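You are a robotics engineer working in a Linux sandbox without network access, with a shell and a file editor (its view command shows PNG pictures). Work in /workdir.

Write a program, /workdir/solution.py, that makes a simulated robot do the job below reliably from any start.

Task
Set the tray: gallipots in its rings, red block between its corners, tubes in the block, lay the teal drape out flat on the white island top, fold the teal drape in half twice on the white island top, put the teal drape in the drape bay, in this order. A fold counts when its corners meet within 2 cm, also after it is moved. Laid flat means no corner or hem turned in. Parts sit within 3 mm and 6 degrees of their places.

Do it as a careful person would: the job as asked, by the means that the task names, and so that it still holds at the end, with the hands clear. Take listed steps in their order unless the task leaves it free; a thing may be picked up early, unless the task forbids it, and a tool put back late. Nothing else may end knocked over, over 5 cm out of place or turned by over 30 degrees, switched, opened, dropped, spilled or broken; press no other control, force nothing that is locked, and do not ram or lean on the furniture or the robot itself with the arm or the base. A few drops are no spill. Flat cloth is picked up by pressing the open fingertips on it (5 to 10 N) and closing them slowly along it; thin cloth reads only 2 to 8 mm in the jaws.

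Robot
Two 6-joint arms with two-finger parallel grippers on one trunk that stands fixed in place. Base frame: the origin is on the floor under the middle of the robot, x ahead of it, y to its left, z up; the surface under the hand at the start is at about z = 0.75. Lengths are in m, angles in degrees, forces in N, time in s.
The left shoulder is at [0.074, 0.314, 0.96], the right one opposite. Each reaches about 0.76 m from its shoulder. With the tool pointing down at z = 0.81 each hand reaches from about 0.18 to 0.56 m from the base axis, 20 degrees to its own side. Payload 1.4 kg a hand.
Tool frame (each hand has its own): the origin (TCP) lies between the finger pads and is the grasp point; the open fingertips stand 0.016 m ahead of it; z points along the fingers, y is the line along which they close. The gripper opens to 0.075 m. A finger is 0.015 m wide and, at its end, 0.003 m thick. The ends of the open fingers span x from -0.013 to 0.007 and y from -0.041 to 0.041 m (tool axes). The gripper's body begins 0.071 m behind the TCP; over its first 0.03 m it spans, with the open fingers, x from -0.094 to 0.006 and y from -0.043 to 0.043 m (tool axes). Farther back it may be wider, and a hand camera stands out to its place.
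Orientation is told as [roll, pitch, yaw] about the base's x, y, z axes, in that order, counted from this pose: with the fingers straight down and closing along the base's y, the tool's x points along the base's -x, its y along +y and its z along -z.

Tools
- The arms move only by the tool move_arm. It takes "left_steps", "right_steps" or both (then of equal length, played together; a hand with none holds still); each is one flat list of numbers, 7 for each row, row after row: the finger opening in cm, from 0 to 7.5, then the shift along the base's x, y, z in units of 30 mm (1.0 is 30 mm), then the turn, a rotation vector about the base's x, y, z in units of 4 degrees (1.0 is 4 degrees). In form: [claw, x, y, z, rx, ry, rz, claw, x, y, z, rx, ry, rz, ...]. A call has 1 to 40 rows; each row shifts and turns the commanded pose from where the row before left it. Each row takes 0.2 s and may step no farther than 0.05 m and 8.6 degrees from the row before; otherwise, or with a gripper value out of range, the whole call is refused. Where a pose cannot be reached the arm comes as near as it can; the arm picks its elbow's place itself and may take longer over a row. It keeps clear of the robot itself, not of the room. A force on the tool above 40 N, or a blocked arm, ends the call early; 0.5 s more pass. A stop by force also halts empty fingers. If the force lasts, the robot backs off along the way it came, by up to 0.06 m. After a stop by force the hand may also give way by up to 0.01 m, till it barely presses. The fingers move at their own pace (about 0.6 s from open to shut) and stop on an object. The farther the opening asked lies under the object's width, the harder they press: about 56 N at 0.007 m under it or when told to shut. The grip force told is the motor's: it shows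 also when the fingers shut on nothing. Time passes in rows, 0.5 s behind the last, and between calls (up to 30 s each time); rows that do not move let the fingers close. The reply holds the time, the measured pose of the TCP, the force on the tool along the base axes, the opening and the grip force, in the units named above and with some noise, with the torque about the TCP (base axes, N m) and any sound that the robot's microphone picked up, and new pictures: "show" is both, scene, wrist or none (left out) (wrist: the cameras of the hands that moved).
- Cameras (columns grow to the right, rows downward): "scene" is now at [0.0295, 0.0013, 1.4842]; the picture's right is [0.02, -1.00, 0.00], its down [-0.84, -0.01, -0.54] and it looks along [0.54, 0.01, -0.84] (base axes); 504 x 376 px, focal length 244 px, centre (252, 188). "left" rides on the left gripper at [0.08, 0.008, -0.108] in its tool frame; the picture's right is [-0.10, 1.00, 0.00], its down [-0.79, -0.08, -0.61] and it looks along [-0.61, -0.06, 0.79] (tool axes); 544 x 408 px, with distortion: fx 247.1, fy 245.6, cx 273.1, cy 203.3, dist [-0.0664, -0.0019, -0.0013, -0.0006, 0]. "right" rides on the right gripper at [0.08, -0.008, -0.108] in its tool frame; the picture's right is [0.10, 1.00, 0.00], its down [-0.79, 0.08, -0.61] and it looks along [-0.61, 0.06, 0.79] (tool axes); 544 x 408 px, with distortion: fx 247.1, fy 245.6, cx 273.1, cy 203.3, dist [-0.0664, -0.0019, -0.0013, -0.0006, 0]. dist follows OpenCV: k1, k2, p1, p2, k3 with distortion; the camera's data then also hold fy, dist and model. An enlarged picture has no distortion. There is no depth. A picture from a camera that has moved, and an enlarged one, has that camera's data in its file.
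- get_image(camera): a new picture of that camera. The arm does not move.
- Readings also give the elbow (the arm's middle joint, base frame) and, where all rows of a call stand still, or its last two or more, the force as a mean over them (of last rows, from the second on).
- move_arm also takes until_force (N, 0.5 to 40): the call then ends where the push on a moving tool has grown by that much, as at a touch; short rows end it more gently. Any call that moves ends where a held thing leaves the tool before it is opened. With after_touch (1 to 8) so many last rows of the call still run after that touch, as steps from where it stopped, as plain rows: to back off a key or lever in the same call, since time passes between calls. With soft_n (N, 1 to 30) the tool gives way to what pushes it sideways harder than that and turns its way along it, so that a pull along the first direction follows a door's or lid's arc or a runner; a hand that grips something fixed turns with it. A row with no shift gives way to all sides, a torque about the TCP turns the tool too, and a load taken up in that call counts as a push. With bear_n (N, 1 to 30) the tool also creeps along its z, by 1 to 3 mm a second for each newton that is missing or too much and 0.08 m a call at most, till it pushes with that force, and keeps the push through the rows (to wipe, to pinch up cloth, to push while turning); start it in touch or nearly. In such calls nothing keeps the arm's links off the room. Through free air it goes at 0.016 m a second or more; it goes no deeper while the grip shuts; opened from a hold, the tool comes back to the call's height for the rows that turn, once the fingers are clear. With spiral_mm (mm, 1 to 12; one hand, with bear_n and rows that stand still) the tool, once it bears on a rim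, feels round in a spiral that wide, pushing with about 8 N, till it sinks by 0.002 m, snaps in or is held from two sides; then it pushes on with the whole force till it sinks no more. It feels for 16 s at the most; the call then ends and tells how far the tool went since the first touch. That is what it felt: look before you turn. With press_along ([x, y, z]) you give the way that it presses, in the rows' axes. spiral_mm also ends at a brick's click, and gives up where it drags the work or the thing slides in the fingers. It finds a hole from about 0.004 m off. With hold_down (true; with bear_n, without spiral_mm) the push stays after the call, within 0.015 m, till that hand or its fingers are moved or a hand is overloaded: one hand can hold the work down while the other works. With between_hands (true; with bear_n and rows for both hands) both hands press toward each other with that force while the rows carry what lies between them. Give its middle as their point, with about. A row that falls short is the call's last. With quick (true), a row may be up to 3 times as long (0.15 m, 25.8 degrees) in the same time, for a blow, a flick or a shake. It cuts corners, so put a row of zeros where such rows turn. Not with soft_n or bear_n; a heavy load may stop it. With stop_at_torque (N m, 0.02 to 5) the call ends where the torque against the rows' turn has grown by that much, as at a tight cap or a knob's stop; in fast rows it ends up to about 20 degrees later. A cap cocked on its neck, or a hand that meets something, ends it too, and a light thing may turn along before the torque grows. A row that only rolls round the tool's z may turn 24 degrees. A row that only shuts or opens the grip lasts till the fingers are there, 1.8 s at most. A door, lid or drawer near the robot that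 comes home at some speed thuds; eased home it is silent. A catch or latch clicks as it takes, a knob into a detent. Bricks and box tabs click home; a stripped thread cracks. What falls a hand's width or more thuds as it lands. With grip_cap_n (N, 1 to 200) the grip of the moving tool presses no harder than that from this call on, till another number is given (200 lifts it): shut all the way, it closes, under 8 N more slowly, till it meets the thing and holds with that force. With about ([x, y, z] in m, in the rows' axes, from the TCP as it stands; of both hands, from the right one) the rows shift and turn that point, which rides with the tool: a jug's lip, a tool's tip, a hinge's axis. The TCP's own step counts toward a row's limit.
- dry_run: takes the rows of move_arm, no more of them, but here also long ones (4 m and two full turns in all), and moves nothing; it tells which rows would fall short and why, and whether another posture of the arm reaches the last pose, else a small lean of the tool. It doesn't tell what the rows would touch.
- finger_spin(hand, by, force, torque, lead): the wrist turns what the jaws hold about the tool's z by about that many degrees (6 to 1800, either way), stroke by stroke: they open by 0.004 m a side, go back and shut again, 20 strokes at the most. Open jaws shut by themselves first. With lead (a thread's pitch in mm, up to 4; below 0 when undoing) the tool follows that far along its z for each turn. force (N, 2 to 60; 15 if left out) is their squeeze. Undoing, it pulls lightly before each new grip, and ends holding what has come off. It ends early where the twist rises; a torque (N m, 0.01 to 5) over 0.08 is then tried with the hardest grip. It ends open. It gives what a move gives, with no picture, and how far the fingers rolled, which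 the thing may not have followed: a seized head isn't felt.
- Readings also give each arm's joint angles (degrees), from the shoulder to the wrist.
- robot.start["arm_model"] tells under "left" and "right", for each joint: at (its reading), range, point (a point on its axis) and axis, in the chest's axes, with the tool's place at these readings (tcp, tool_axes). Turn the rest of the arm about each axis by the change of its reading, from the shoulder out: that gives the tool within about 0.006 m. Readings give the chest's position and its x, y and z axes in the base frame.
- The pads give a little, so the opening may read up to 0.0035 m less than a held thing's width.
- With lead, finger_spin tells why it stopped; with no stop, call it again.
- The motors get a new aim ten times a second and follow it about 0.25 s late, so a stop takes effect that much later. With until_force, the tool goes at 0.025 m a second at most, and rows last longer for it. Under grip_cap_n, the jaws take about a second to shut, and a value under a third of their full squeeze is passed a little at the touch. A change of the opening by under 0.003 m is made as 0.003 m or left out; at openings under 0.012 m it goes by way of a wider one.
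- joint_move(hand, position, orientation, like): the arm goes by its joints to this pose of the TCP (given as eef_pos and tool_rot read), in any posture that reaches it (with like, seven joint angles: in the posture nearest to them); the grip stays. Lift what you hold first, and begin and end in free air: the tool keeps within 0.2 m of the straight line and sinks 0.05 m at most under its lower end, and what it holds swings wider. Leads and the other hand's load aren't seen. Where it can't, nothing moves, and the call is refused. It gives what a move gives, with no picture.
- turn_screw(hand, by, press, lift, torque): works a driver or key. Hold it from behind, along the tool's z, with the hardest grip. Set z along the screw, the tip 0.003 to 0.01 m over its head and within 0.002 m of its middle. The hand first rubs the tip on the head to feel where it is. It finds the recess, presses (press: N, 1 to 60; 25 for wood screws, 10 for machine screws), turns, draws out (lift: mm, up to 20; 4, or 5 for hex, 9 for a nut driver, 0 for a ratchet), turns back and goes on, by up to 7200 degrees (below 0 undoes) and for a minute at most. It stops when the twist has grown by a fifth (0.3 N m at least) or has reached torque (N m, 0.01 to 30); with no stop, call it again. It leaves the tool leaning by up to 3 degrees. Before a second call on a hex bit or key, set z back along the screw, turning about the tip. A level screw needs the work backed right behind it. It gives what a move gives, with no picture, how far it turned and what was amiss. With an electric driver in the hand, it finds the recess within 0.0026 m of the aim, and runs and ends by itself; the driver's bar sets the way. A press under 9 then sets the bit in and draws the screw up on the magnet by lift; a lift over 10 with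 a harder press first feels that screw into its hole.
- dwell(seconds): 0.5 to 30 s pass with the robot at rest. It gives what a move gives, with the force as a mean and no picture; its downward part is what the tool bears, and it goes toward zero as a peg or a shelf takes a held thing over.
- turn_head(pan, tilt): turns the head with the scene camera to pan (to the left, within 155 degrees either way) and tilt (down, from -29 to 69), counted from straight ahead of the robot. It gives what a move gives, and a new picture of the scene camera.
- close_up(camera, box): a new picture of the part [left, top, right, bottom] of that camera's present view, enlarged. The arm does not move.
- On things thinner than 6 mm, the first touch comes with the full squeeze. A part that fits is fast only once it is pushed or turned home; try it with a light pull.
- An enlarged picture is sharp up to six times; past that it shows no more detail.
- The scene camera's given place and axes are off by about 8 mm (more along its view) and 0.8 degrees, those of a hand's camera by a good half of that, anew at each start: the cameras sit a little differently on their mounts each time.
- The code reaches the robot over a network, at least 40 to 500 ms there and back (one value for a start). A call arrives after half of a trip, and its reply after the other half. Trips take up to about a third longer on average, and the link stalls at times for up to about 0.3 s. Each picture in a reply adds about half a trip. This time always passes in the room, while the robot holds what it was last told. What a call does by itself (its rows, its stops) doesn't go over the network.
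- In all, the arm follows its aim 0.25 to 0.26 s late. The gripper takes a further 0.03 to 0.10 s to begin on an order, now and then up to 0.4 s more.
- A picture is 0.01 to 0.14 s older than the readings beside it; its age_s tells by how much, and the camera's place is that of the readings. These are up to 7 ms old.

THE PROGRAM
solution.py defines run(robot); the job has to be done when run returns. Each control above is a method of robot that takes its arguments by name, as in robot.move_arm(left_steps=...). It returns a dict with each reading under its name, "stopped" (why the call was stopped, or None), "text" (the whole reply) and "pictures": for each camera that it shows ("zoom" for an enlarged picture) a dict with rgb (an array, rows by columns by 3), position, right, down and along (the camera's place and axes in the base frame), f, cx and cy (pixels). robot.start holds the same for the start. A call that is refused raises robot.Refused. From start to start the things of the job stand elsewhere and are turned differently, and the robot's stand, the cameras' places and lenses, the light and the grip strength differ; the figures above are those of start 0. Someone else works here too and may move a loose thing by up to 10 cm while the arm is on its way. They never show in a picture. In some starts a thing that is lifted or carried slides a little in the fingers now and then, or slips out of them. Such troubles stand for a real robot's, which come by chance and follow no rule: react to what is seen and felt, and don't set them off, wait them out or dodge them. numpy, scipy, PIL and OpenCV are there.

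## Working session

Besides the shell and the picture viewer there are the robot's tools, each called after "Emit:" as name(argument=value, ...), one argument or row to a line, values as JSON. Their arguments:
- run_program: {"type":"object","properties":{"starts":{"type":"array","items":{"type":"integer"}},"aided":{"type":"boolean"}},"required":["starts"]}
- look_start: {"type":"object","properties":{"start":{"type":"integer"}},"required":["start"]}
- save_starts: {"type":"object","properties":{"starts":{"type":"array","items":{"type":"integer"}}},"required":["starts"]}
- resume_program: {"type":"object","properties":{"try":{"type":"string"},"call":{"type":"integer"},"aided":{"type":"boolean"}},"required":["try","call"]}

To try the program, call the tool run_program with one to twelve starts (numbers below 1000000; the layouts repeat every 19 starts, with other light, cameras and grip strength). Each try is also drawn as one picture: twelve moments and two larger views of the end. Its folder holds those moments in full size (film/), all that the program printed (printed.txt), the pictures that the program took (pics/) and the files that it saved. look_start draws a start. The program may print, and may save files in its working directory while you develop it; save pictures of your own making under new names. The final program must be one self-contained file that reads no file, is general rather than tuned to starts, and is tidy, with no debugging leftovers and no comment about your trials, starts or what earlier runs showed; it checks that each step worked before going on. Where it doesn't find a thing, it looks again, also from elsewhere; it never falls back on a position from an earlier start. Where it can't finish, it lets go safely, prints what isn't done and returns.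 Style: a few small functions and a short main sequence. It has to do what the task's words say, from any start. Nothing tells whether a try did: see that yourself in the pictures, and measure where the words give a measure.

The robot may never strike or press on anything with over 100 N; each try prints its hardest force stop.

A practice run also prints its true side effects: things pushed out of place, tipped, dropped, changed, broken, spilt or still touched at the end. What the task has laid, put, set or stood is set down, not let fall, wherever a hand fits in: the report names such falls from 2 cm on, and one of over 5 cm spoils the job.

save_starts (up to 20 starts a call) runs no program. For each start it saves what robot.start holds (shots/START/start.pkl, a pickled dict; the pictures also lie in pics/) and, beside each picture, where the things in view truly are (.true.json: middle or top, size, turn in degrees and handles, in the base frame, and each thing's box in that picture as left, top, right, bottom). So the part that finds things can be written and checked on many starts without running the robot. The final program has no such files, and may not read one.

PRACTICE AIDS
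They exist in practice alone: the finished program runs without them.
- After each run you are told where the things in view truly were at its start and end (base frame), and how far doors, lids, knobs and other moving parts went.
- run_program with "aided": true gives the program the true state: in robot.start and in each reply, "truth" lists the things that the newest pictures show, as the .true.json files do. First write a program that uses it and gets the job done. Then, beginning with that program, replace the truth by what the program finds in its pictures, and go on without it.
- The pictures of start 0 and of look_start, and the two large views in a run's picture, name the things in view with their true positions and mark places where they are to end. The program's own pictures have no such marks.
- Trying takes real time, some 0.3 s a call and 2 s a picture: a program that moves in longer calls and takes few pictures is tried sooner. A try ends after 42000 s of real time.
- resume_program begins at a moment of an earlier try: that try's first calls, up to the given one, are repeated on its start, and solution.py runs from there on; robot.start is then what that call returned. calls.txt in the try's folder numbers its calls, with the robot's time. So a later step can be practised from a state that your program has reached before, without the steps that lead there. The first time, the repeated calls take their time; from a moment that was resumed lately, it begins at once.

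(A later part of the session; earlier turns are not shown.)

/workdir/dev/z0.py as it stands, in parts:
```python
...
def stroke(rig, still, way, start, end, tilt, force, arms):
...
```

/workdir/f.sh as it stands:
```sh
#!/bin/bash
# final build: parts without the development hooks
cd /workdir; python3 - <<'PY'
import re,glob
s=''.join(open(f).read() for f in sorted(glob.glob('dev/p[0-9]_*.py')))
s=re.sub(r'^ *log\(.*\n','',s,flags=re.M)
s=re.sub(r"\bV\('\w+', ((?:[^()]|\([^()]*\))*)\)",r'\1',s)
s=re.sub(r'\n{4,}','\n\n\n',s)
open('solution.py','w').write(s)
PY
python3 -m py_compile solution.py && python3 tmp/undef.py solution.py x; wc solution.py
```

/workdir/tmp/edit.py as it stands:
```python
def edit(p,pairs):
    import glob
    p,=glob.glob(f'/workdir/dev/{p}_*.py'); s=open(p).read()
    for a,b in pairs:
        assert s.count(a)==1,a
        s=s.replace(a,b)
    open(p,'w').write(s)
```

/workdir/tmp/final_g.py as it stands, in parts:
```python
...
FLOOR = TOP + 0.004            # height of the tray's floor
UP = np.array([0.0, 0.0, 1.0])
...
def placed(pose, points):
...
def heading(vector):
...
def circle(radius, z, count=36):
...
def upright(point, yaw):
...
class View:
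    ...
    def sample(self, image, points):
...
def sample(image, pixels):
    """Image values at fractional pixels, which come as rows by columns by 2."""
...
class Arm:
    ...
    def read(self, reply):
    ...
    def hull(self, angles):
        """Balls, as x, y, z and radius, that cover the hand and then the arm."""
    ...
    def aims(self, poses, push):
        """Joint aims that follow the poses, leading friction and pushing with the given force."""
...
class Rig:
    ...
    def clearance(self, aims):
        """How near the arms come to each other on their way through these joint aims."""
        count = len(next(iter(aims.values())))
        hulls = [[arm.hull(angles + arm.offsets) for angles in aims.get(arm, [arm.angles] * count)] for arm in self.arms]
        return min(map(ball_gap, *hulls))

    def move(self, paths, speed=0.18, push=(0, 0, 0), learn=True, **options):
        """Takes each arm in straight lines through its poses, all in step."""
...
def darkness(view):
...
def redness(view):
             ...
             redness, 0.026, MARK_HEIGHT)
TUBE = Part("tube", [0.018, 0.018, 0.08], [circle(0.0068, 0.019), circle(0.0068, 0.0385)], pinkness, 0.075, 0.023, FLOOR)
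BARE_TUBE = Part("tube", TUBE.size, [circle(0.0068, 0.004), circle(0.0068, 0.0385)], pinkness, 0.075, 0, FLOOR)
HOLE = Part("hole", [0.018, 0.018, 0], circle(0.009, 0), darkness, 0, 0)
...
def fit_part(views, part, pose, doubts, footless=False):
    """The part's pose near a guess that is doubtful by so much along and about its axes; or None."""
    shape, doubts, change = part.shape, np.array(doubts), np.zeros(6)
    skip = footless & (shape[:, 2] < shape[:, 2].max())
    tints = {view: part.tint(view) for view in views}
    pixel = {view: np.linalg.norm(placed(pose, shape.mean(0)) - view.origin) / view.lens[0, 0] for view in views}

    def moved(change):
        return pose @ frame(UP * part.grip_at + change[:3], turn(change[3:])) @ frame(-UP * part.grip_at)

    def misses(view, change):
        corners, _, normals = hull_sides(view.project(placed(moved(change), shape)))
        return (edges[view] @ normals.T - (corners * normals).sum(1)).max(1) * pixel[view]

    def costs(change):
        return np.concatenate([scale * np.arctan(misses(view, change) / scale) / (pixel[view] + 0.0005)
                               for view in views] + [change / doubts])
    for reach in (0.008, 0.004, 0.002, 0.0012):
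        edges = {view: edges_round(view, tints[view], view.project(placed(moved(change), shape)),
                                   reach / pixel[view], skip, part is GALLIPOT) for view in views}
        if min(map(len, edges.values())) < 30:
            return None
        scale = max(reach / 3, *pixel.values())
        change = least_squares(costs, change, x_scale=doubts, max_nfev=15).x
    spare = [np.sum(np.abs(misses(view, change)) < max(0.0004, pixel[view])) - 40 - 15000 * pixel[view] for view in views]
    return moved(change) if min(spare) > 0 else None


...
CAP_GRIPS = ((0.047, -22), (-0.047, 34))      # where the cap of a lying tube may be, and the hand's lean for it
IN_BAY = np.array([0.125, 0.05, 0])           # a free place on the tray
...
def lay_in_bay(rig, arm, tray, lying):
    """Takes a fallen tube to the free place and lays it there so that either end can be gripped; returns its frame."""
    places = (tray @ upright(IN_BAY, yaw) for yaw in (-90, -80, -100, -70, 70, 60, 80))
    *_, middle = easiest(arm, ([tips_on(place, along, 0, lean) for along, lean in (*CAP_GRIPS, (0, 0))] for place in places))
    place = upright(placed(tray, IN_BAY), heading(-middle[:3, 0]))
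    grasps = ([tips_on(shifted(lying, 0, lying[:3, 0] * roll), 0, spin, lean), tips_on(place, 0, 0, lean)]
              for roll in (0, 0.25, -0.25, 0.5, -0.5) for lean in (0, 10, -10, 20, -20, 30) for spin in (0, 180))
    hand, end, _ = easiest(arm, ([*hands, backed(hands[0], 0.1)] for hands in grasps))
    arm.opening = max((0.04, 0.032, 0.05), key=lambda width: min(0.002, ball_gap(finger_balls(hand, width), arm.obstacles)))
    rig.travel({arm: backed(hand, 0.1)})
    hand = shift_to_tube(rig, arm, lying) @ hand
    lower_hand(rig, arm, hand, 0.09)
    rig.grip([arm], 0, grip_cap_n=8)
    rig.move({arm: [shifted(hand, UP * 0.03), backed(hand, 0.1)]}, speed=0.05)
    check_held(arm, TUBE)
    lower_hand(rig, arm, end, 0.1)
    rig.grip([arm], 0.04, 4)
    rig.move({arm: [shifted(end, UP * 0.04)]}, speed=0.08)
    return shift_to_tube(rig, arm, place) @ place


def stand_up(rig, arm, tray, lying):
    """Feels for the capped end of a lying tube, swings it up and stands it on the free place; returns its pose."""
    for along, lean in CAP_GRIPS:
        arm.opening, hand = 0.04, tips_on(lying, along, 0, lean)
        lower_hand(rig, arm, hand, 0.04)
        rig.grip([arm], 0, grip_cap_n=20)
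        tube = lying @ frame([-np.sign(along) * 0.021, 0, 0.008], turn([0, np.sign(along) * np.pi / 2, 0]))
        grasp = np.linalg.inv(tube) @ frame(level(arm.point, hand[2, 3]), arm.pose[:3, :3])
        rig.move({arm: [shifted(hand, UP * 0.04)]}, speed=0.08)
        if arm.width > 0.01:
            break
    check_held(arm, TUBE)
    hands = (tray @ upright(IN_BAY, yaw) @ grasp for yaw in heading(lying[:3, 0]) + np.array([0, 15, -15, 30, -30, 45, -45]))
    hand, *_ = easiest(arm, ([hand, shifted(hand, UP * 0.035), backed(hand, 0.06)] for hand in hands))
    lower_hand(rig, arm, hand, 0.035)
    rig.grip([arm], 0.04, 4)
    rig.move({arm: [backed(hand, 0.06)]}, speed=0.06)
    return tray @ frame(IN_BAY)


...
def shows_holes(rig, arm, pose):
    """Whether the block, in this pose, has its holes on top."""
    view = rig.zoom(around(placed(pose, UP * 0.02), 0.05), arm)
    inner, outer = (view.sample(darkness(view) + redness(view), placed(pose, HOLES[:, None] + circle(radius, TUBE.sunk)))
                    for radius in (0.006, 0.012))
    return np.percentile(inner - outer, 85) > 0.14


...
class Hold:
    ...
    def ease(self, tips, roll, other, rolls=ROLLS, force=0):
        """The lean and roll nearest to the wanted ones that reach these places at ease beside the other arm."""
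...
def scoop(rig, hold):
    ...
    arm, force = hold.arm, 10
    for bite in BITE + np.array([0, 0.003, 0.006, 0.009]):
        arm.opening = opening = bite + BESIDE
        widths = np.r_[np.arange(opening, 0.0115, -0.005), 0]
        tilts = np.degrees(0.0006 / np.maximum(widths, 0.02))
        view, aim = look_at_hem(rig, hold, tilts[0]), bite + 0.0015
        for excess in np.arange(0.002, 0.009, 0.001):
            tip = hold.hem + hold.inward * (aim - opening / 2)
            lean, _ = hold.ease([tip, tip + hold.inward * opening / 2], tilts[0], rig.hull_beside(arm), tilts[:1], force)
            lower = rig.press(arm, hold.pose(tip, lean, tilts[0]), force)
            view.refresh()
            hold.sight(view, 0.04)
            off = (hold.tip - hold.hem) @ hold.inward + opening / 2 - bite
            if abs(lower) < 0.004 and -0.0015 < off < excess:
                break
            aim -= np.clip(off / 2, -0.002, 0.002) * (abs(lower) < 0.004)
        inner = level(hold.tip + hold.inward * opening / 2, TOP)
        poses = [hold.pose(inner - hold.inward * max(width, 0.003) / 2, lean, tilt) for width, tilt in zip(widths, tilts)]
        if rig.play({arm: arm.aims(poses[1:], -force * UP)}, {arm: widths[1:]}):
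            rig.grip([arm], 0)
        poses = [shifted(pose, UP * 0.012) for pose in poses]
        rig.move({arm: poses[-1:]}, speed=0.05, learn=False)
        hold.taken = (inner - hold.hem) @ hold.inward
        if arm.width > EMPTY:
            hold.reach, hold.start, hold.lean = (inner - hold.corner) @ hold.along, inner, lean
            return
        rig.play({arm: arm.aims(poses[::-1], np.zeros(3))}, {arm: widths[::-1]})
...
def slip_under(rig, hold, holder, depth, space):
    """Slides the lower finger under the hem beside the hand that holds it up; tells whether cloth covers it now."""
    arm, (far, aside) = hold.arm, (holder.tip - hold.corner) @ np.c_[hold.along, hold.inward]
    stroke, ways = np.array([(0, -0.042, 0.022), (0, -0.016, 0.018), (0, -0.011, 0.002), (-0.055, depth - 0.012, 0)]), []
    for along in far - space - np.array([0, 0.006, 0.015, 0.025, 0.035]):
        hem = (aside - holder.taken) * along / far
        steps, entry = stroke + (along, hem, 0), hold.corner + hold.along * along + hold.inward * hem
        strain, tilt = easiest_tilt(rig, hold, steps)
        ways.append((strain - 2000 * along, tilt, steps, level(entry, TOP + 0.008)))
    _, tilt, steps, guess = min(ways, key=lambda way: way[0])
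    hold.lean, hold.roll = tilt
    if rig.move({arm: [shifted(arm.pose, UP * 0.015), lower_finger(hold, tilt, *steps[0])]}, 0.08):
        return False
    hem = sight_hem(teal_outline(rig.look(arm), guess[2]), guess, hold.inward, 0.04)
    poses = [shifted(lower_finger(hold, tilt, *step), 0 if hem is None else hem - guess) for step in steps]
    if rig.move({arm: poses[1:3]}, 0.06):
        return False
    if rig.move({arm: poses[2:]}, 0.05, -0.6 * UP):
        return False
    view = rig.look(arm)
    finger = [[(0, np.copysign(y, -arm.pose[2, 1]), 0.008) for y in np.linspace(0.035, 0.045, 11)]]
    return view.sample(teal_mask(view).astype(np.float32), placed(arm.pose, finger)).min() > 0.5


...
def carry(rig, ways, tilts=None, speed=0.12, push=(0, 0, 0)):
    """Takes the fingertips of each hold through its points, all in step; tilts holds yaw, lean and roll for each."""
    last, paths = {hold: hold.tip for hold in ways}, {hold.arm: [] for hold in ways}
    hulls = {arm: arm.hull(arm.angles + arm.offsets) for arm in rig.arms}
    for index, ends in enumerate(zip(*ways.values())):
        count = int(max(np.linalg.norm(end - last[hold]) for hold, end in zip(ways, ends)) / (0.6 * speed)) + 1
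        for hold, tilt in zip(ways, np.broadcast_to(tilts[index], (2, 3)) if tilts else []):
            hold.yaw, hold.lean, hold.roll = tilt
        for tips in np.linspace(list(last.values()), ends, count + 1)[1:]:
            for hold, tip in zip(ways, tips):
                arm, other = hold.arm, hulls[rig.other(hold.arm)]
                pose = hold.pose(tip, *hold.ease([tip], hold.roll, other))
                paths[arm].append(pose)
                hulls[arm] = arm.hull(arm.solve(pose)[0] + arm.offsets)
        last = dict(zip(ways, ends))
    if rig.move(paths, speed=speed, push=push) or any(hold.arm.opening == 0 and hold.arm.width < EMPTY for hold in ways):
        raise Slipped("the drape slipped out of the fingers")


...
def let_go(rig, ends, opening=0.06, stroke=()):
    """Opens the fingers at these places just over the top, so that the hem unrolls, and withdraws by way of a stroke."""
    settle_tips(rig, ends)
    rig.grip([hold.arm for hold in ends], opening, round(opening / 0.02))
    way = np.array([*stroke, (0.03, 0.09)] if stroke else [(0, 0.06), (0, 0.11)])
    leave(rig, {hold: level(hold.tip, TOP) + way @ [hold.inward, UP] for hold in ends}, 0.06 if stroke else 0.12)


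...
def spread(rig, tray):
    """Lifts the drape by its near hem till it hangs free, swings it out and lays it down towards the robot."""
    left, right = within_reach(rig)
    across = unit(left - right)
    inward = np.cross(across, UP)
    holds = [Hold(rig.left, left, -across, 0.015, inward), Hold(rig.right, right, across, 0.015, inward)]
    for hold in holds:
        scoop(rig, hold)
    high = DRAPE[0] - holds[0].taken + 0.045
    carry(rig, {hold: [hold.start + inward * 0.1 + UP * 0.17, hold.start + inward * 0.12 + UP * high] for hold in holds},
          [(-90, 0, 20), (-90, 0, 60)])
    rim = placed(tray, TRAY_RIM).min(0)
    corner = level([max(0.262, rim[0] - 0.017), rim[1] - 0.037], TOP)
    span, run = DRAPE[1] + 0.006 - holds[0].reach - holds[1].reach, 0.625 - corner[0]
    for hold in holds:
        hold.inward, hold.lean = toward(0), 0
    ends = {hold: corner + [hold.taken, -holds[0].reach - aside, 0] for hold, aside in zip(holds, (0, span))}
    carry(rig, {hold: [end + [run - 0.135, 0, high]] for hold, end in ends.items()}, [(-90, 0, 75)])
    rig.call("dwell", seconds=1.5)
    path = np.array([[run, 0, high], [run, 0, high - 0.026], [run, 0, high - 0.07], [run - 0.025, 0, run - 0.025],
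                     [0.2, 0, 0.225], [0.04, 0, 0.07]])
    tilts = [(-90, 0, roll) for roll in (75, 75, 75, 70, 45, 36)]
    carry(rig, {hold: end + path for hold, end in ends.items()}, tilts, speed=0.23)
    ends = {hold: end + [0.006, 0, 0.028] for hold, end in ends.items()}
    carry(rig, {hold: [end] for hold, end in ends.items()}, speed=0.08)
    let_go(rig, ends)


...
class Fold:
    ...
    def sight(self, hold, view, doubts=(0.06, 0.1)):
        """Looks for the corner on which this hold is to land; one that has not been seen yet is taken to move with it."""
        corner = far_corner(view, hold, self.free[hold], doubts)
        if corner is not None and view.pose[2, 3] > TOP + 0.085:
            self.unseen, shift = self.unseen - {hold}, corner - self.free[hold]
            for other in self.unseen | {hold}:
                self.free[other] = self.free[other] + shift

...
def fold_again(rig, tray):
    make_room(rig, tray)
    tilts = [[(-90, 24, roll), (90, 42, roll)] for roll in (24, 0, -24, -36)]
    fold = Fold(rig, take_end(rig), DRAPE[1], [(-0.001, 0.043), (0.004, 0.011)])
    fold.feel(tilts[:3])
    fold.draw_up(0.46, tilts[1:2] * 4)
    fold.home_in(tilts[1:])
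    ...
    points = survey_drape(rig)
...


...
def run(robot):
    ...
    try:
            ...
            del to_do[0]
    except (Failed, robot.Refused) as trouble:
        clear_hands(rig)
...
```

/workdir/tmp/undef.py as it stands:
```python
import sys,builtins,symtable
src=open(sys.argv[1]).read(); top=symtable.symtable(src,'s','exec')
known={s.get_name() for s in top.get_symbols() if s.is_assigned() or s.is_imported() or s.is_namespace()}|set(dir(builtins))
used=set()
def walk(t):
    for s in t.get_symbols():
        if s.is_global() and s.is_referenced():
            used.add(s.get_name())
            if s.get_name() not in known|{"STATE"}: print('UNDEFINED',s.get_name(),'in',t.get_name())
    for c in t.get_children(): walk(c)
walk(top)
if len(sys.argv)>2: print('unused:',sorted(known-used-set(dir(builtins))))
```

View /workdir/runs/174_start257/film.png

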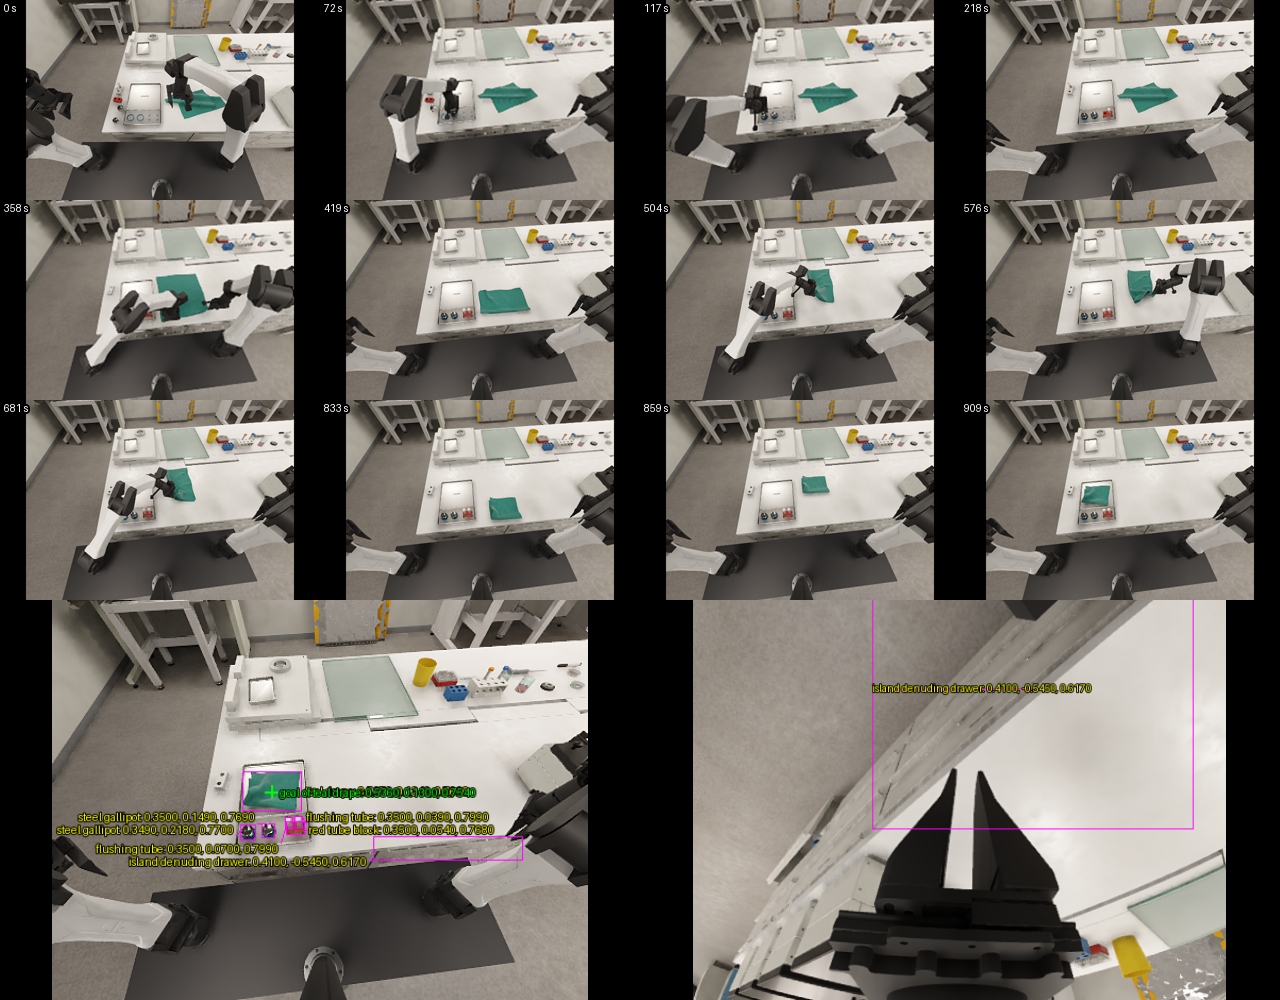

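```bash
cd /workdir && mkdir -p tmp/src_g && cp dev/p[0-9]_*.py tmp/src_g/ && python3 - <<'E'
exec(open('tmp/edit.py').read())
edit('p1',[("""        hulls = [[arm.hull(angles + arm.offsets) for angles in aims.get(arm, [arm.angles] * count)] for arm in self.arms]
""","""        hulls = [[arm.hull(angles + arm.offsets) for angles in aims.get(arm, [arm.angles] * count)]
                 for arm in self.arms]
""")])
edit('p3',[("""[circle(0.0068, 0.019), circle(0.0068, 0.0385)], pinkness, 0.075, 0.023, FLOOR)""","""[circle(0.0068, 0.019), circle(0.0068, 0.0385)],
            pinkness, 0.075, 0.023, FLOOR)"""),
(""" - 40 - 15000 * pixel[view] for view in views]""",""" - 40 - 15000 * pixel[view]
             for view in views]"""),
("""for along, lean in (*CAP_GRIPS, (0, 0))] for place in places))""","""for along, lean in (*CAP_GRIPS, (0, 0))]
                               for place in places))"""),
("""    arm.opening = max((0.04, 0.032, 0.05), key=lambda""","""    arm.opening = max((0.04, 0.032, 0.05),
                      key=lambda"""),
("""    hands = (tray @ upright(IN_BAY, yaw) @ grasp for yaw in heading(lying[:3, 0]) + np.array([0, 15, -15, 30, -30, 45, -45]))
""","""    yaws = heading(lying[:3, 0]) + np.array([0, 15, -15, 30, -30, 45, -45])
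    hands = (tray @ upright(IN_BAY, yaw) @ grasp for yaw in yaws)
"""),
("""    inner, outer = (view.sample(darkness(view) + redness(view), placed(""","""    tint = darkness(view) + redness(view)
    inner, outer = (view.sample(tint, placed("""),
])
edit('p5',[("""            lean, _ = hold.ease([tip, tip + hold.inward * opening / 2], tilts[0], rig""","""            tips = [tip, tip + hold.inward * opening / 2]
            lean, _ = hold.ease(tips, tilts[0], rig"""),
("""max(width, 0.003) / 2, lean, tilt) for width, tilt in zip(widths, tilts)]""","""max(width, 0.003) / 2, lean, tilt)
                 for width, tilt in zip(widths, tilts)]"""),
("""    stroke, ways = np.array([(0, -0.042, 0.022), (0, -0.016, 0.018), (0, -0.011, 0.002), (-0.055, depth - 0.012, 0)]), []
""","""    stroke = np.array([(0, -0.042, 0.022), (0, -0.016, 0.018), (0, -0.011, 0.002), (-0.055, depth - 0.012, 0)])
    ways = []
"""),
("""    if rig.move(paths, speed=speed, push=push) or any(hold""","""    stopped = rig.move(paths, speed=speed, push=push)
    if stopped or any(hold"""),
("Opens the fingers at these places just over the top, so that the hem unrolls, and withdraws by way of a stroke.","Opens the fingers at these places just over the top, so that the hem unrolls, and withdraws with a stroke."),
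("""    carry(rig, {hold: [hold.start + inward * 0.1 + UP * 0.17, hold.start + inward * 0.12 + UP * high] for hold in holds},
          [(-90, 0, 20), (-90, 0, 60)])
""","""    rise = np.array([[0.1, 0.17], [0.12, high]]) @ [inward, UP]
    carry(rig, {hold: hold.start + rise for hold in holds}, [(-90, 0, 20), (-90, 0, 60)])
"""),
("Looks for the corner on which this hold is to land; one that has not been seen yet is taken to move with it.","Looks for the corner on which this hold is to land; one that is still unseen is taken to move with it."),
("[(-0.001, 0.043), (0.004, 0.011)]","[(0.001, 0.043), (0.002, 0.011)]"),
])
edit('p6',[("    except (Failed, robot.Refused) as trouble:","    except Exception as trouble:")])
E
./f.sh && cp solution.py tmp/final_h.py && diff tmp/final_g.py solution.py | grep -c '^>' ; awk 'length>120' solution.py | wc -l; grep -n "open(\|truth\|TRUTH\|log(\|V('" solution.py | grep -v np.log
```

```text
unused: ['run']
  2073  12796 102122 solution.py
28
0
```

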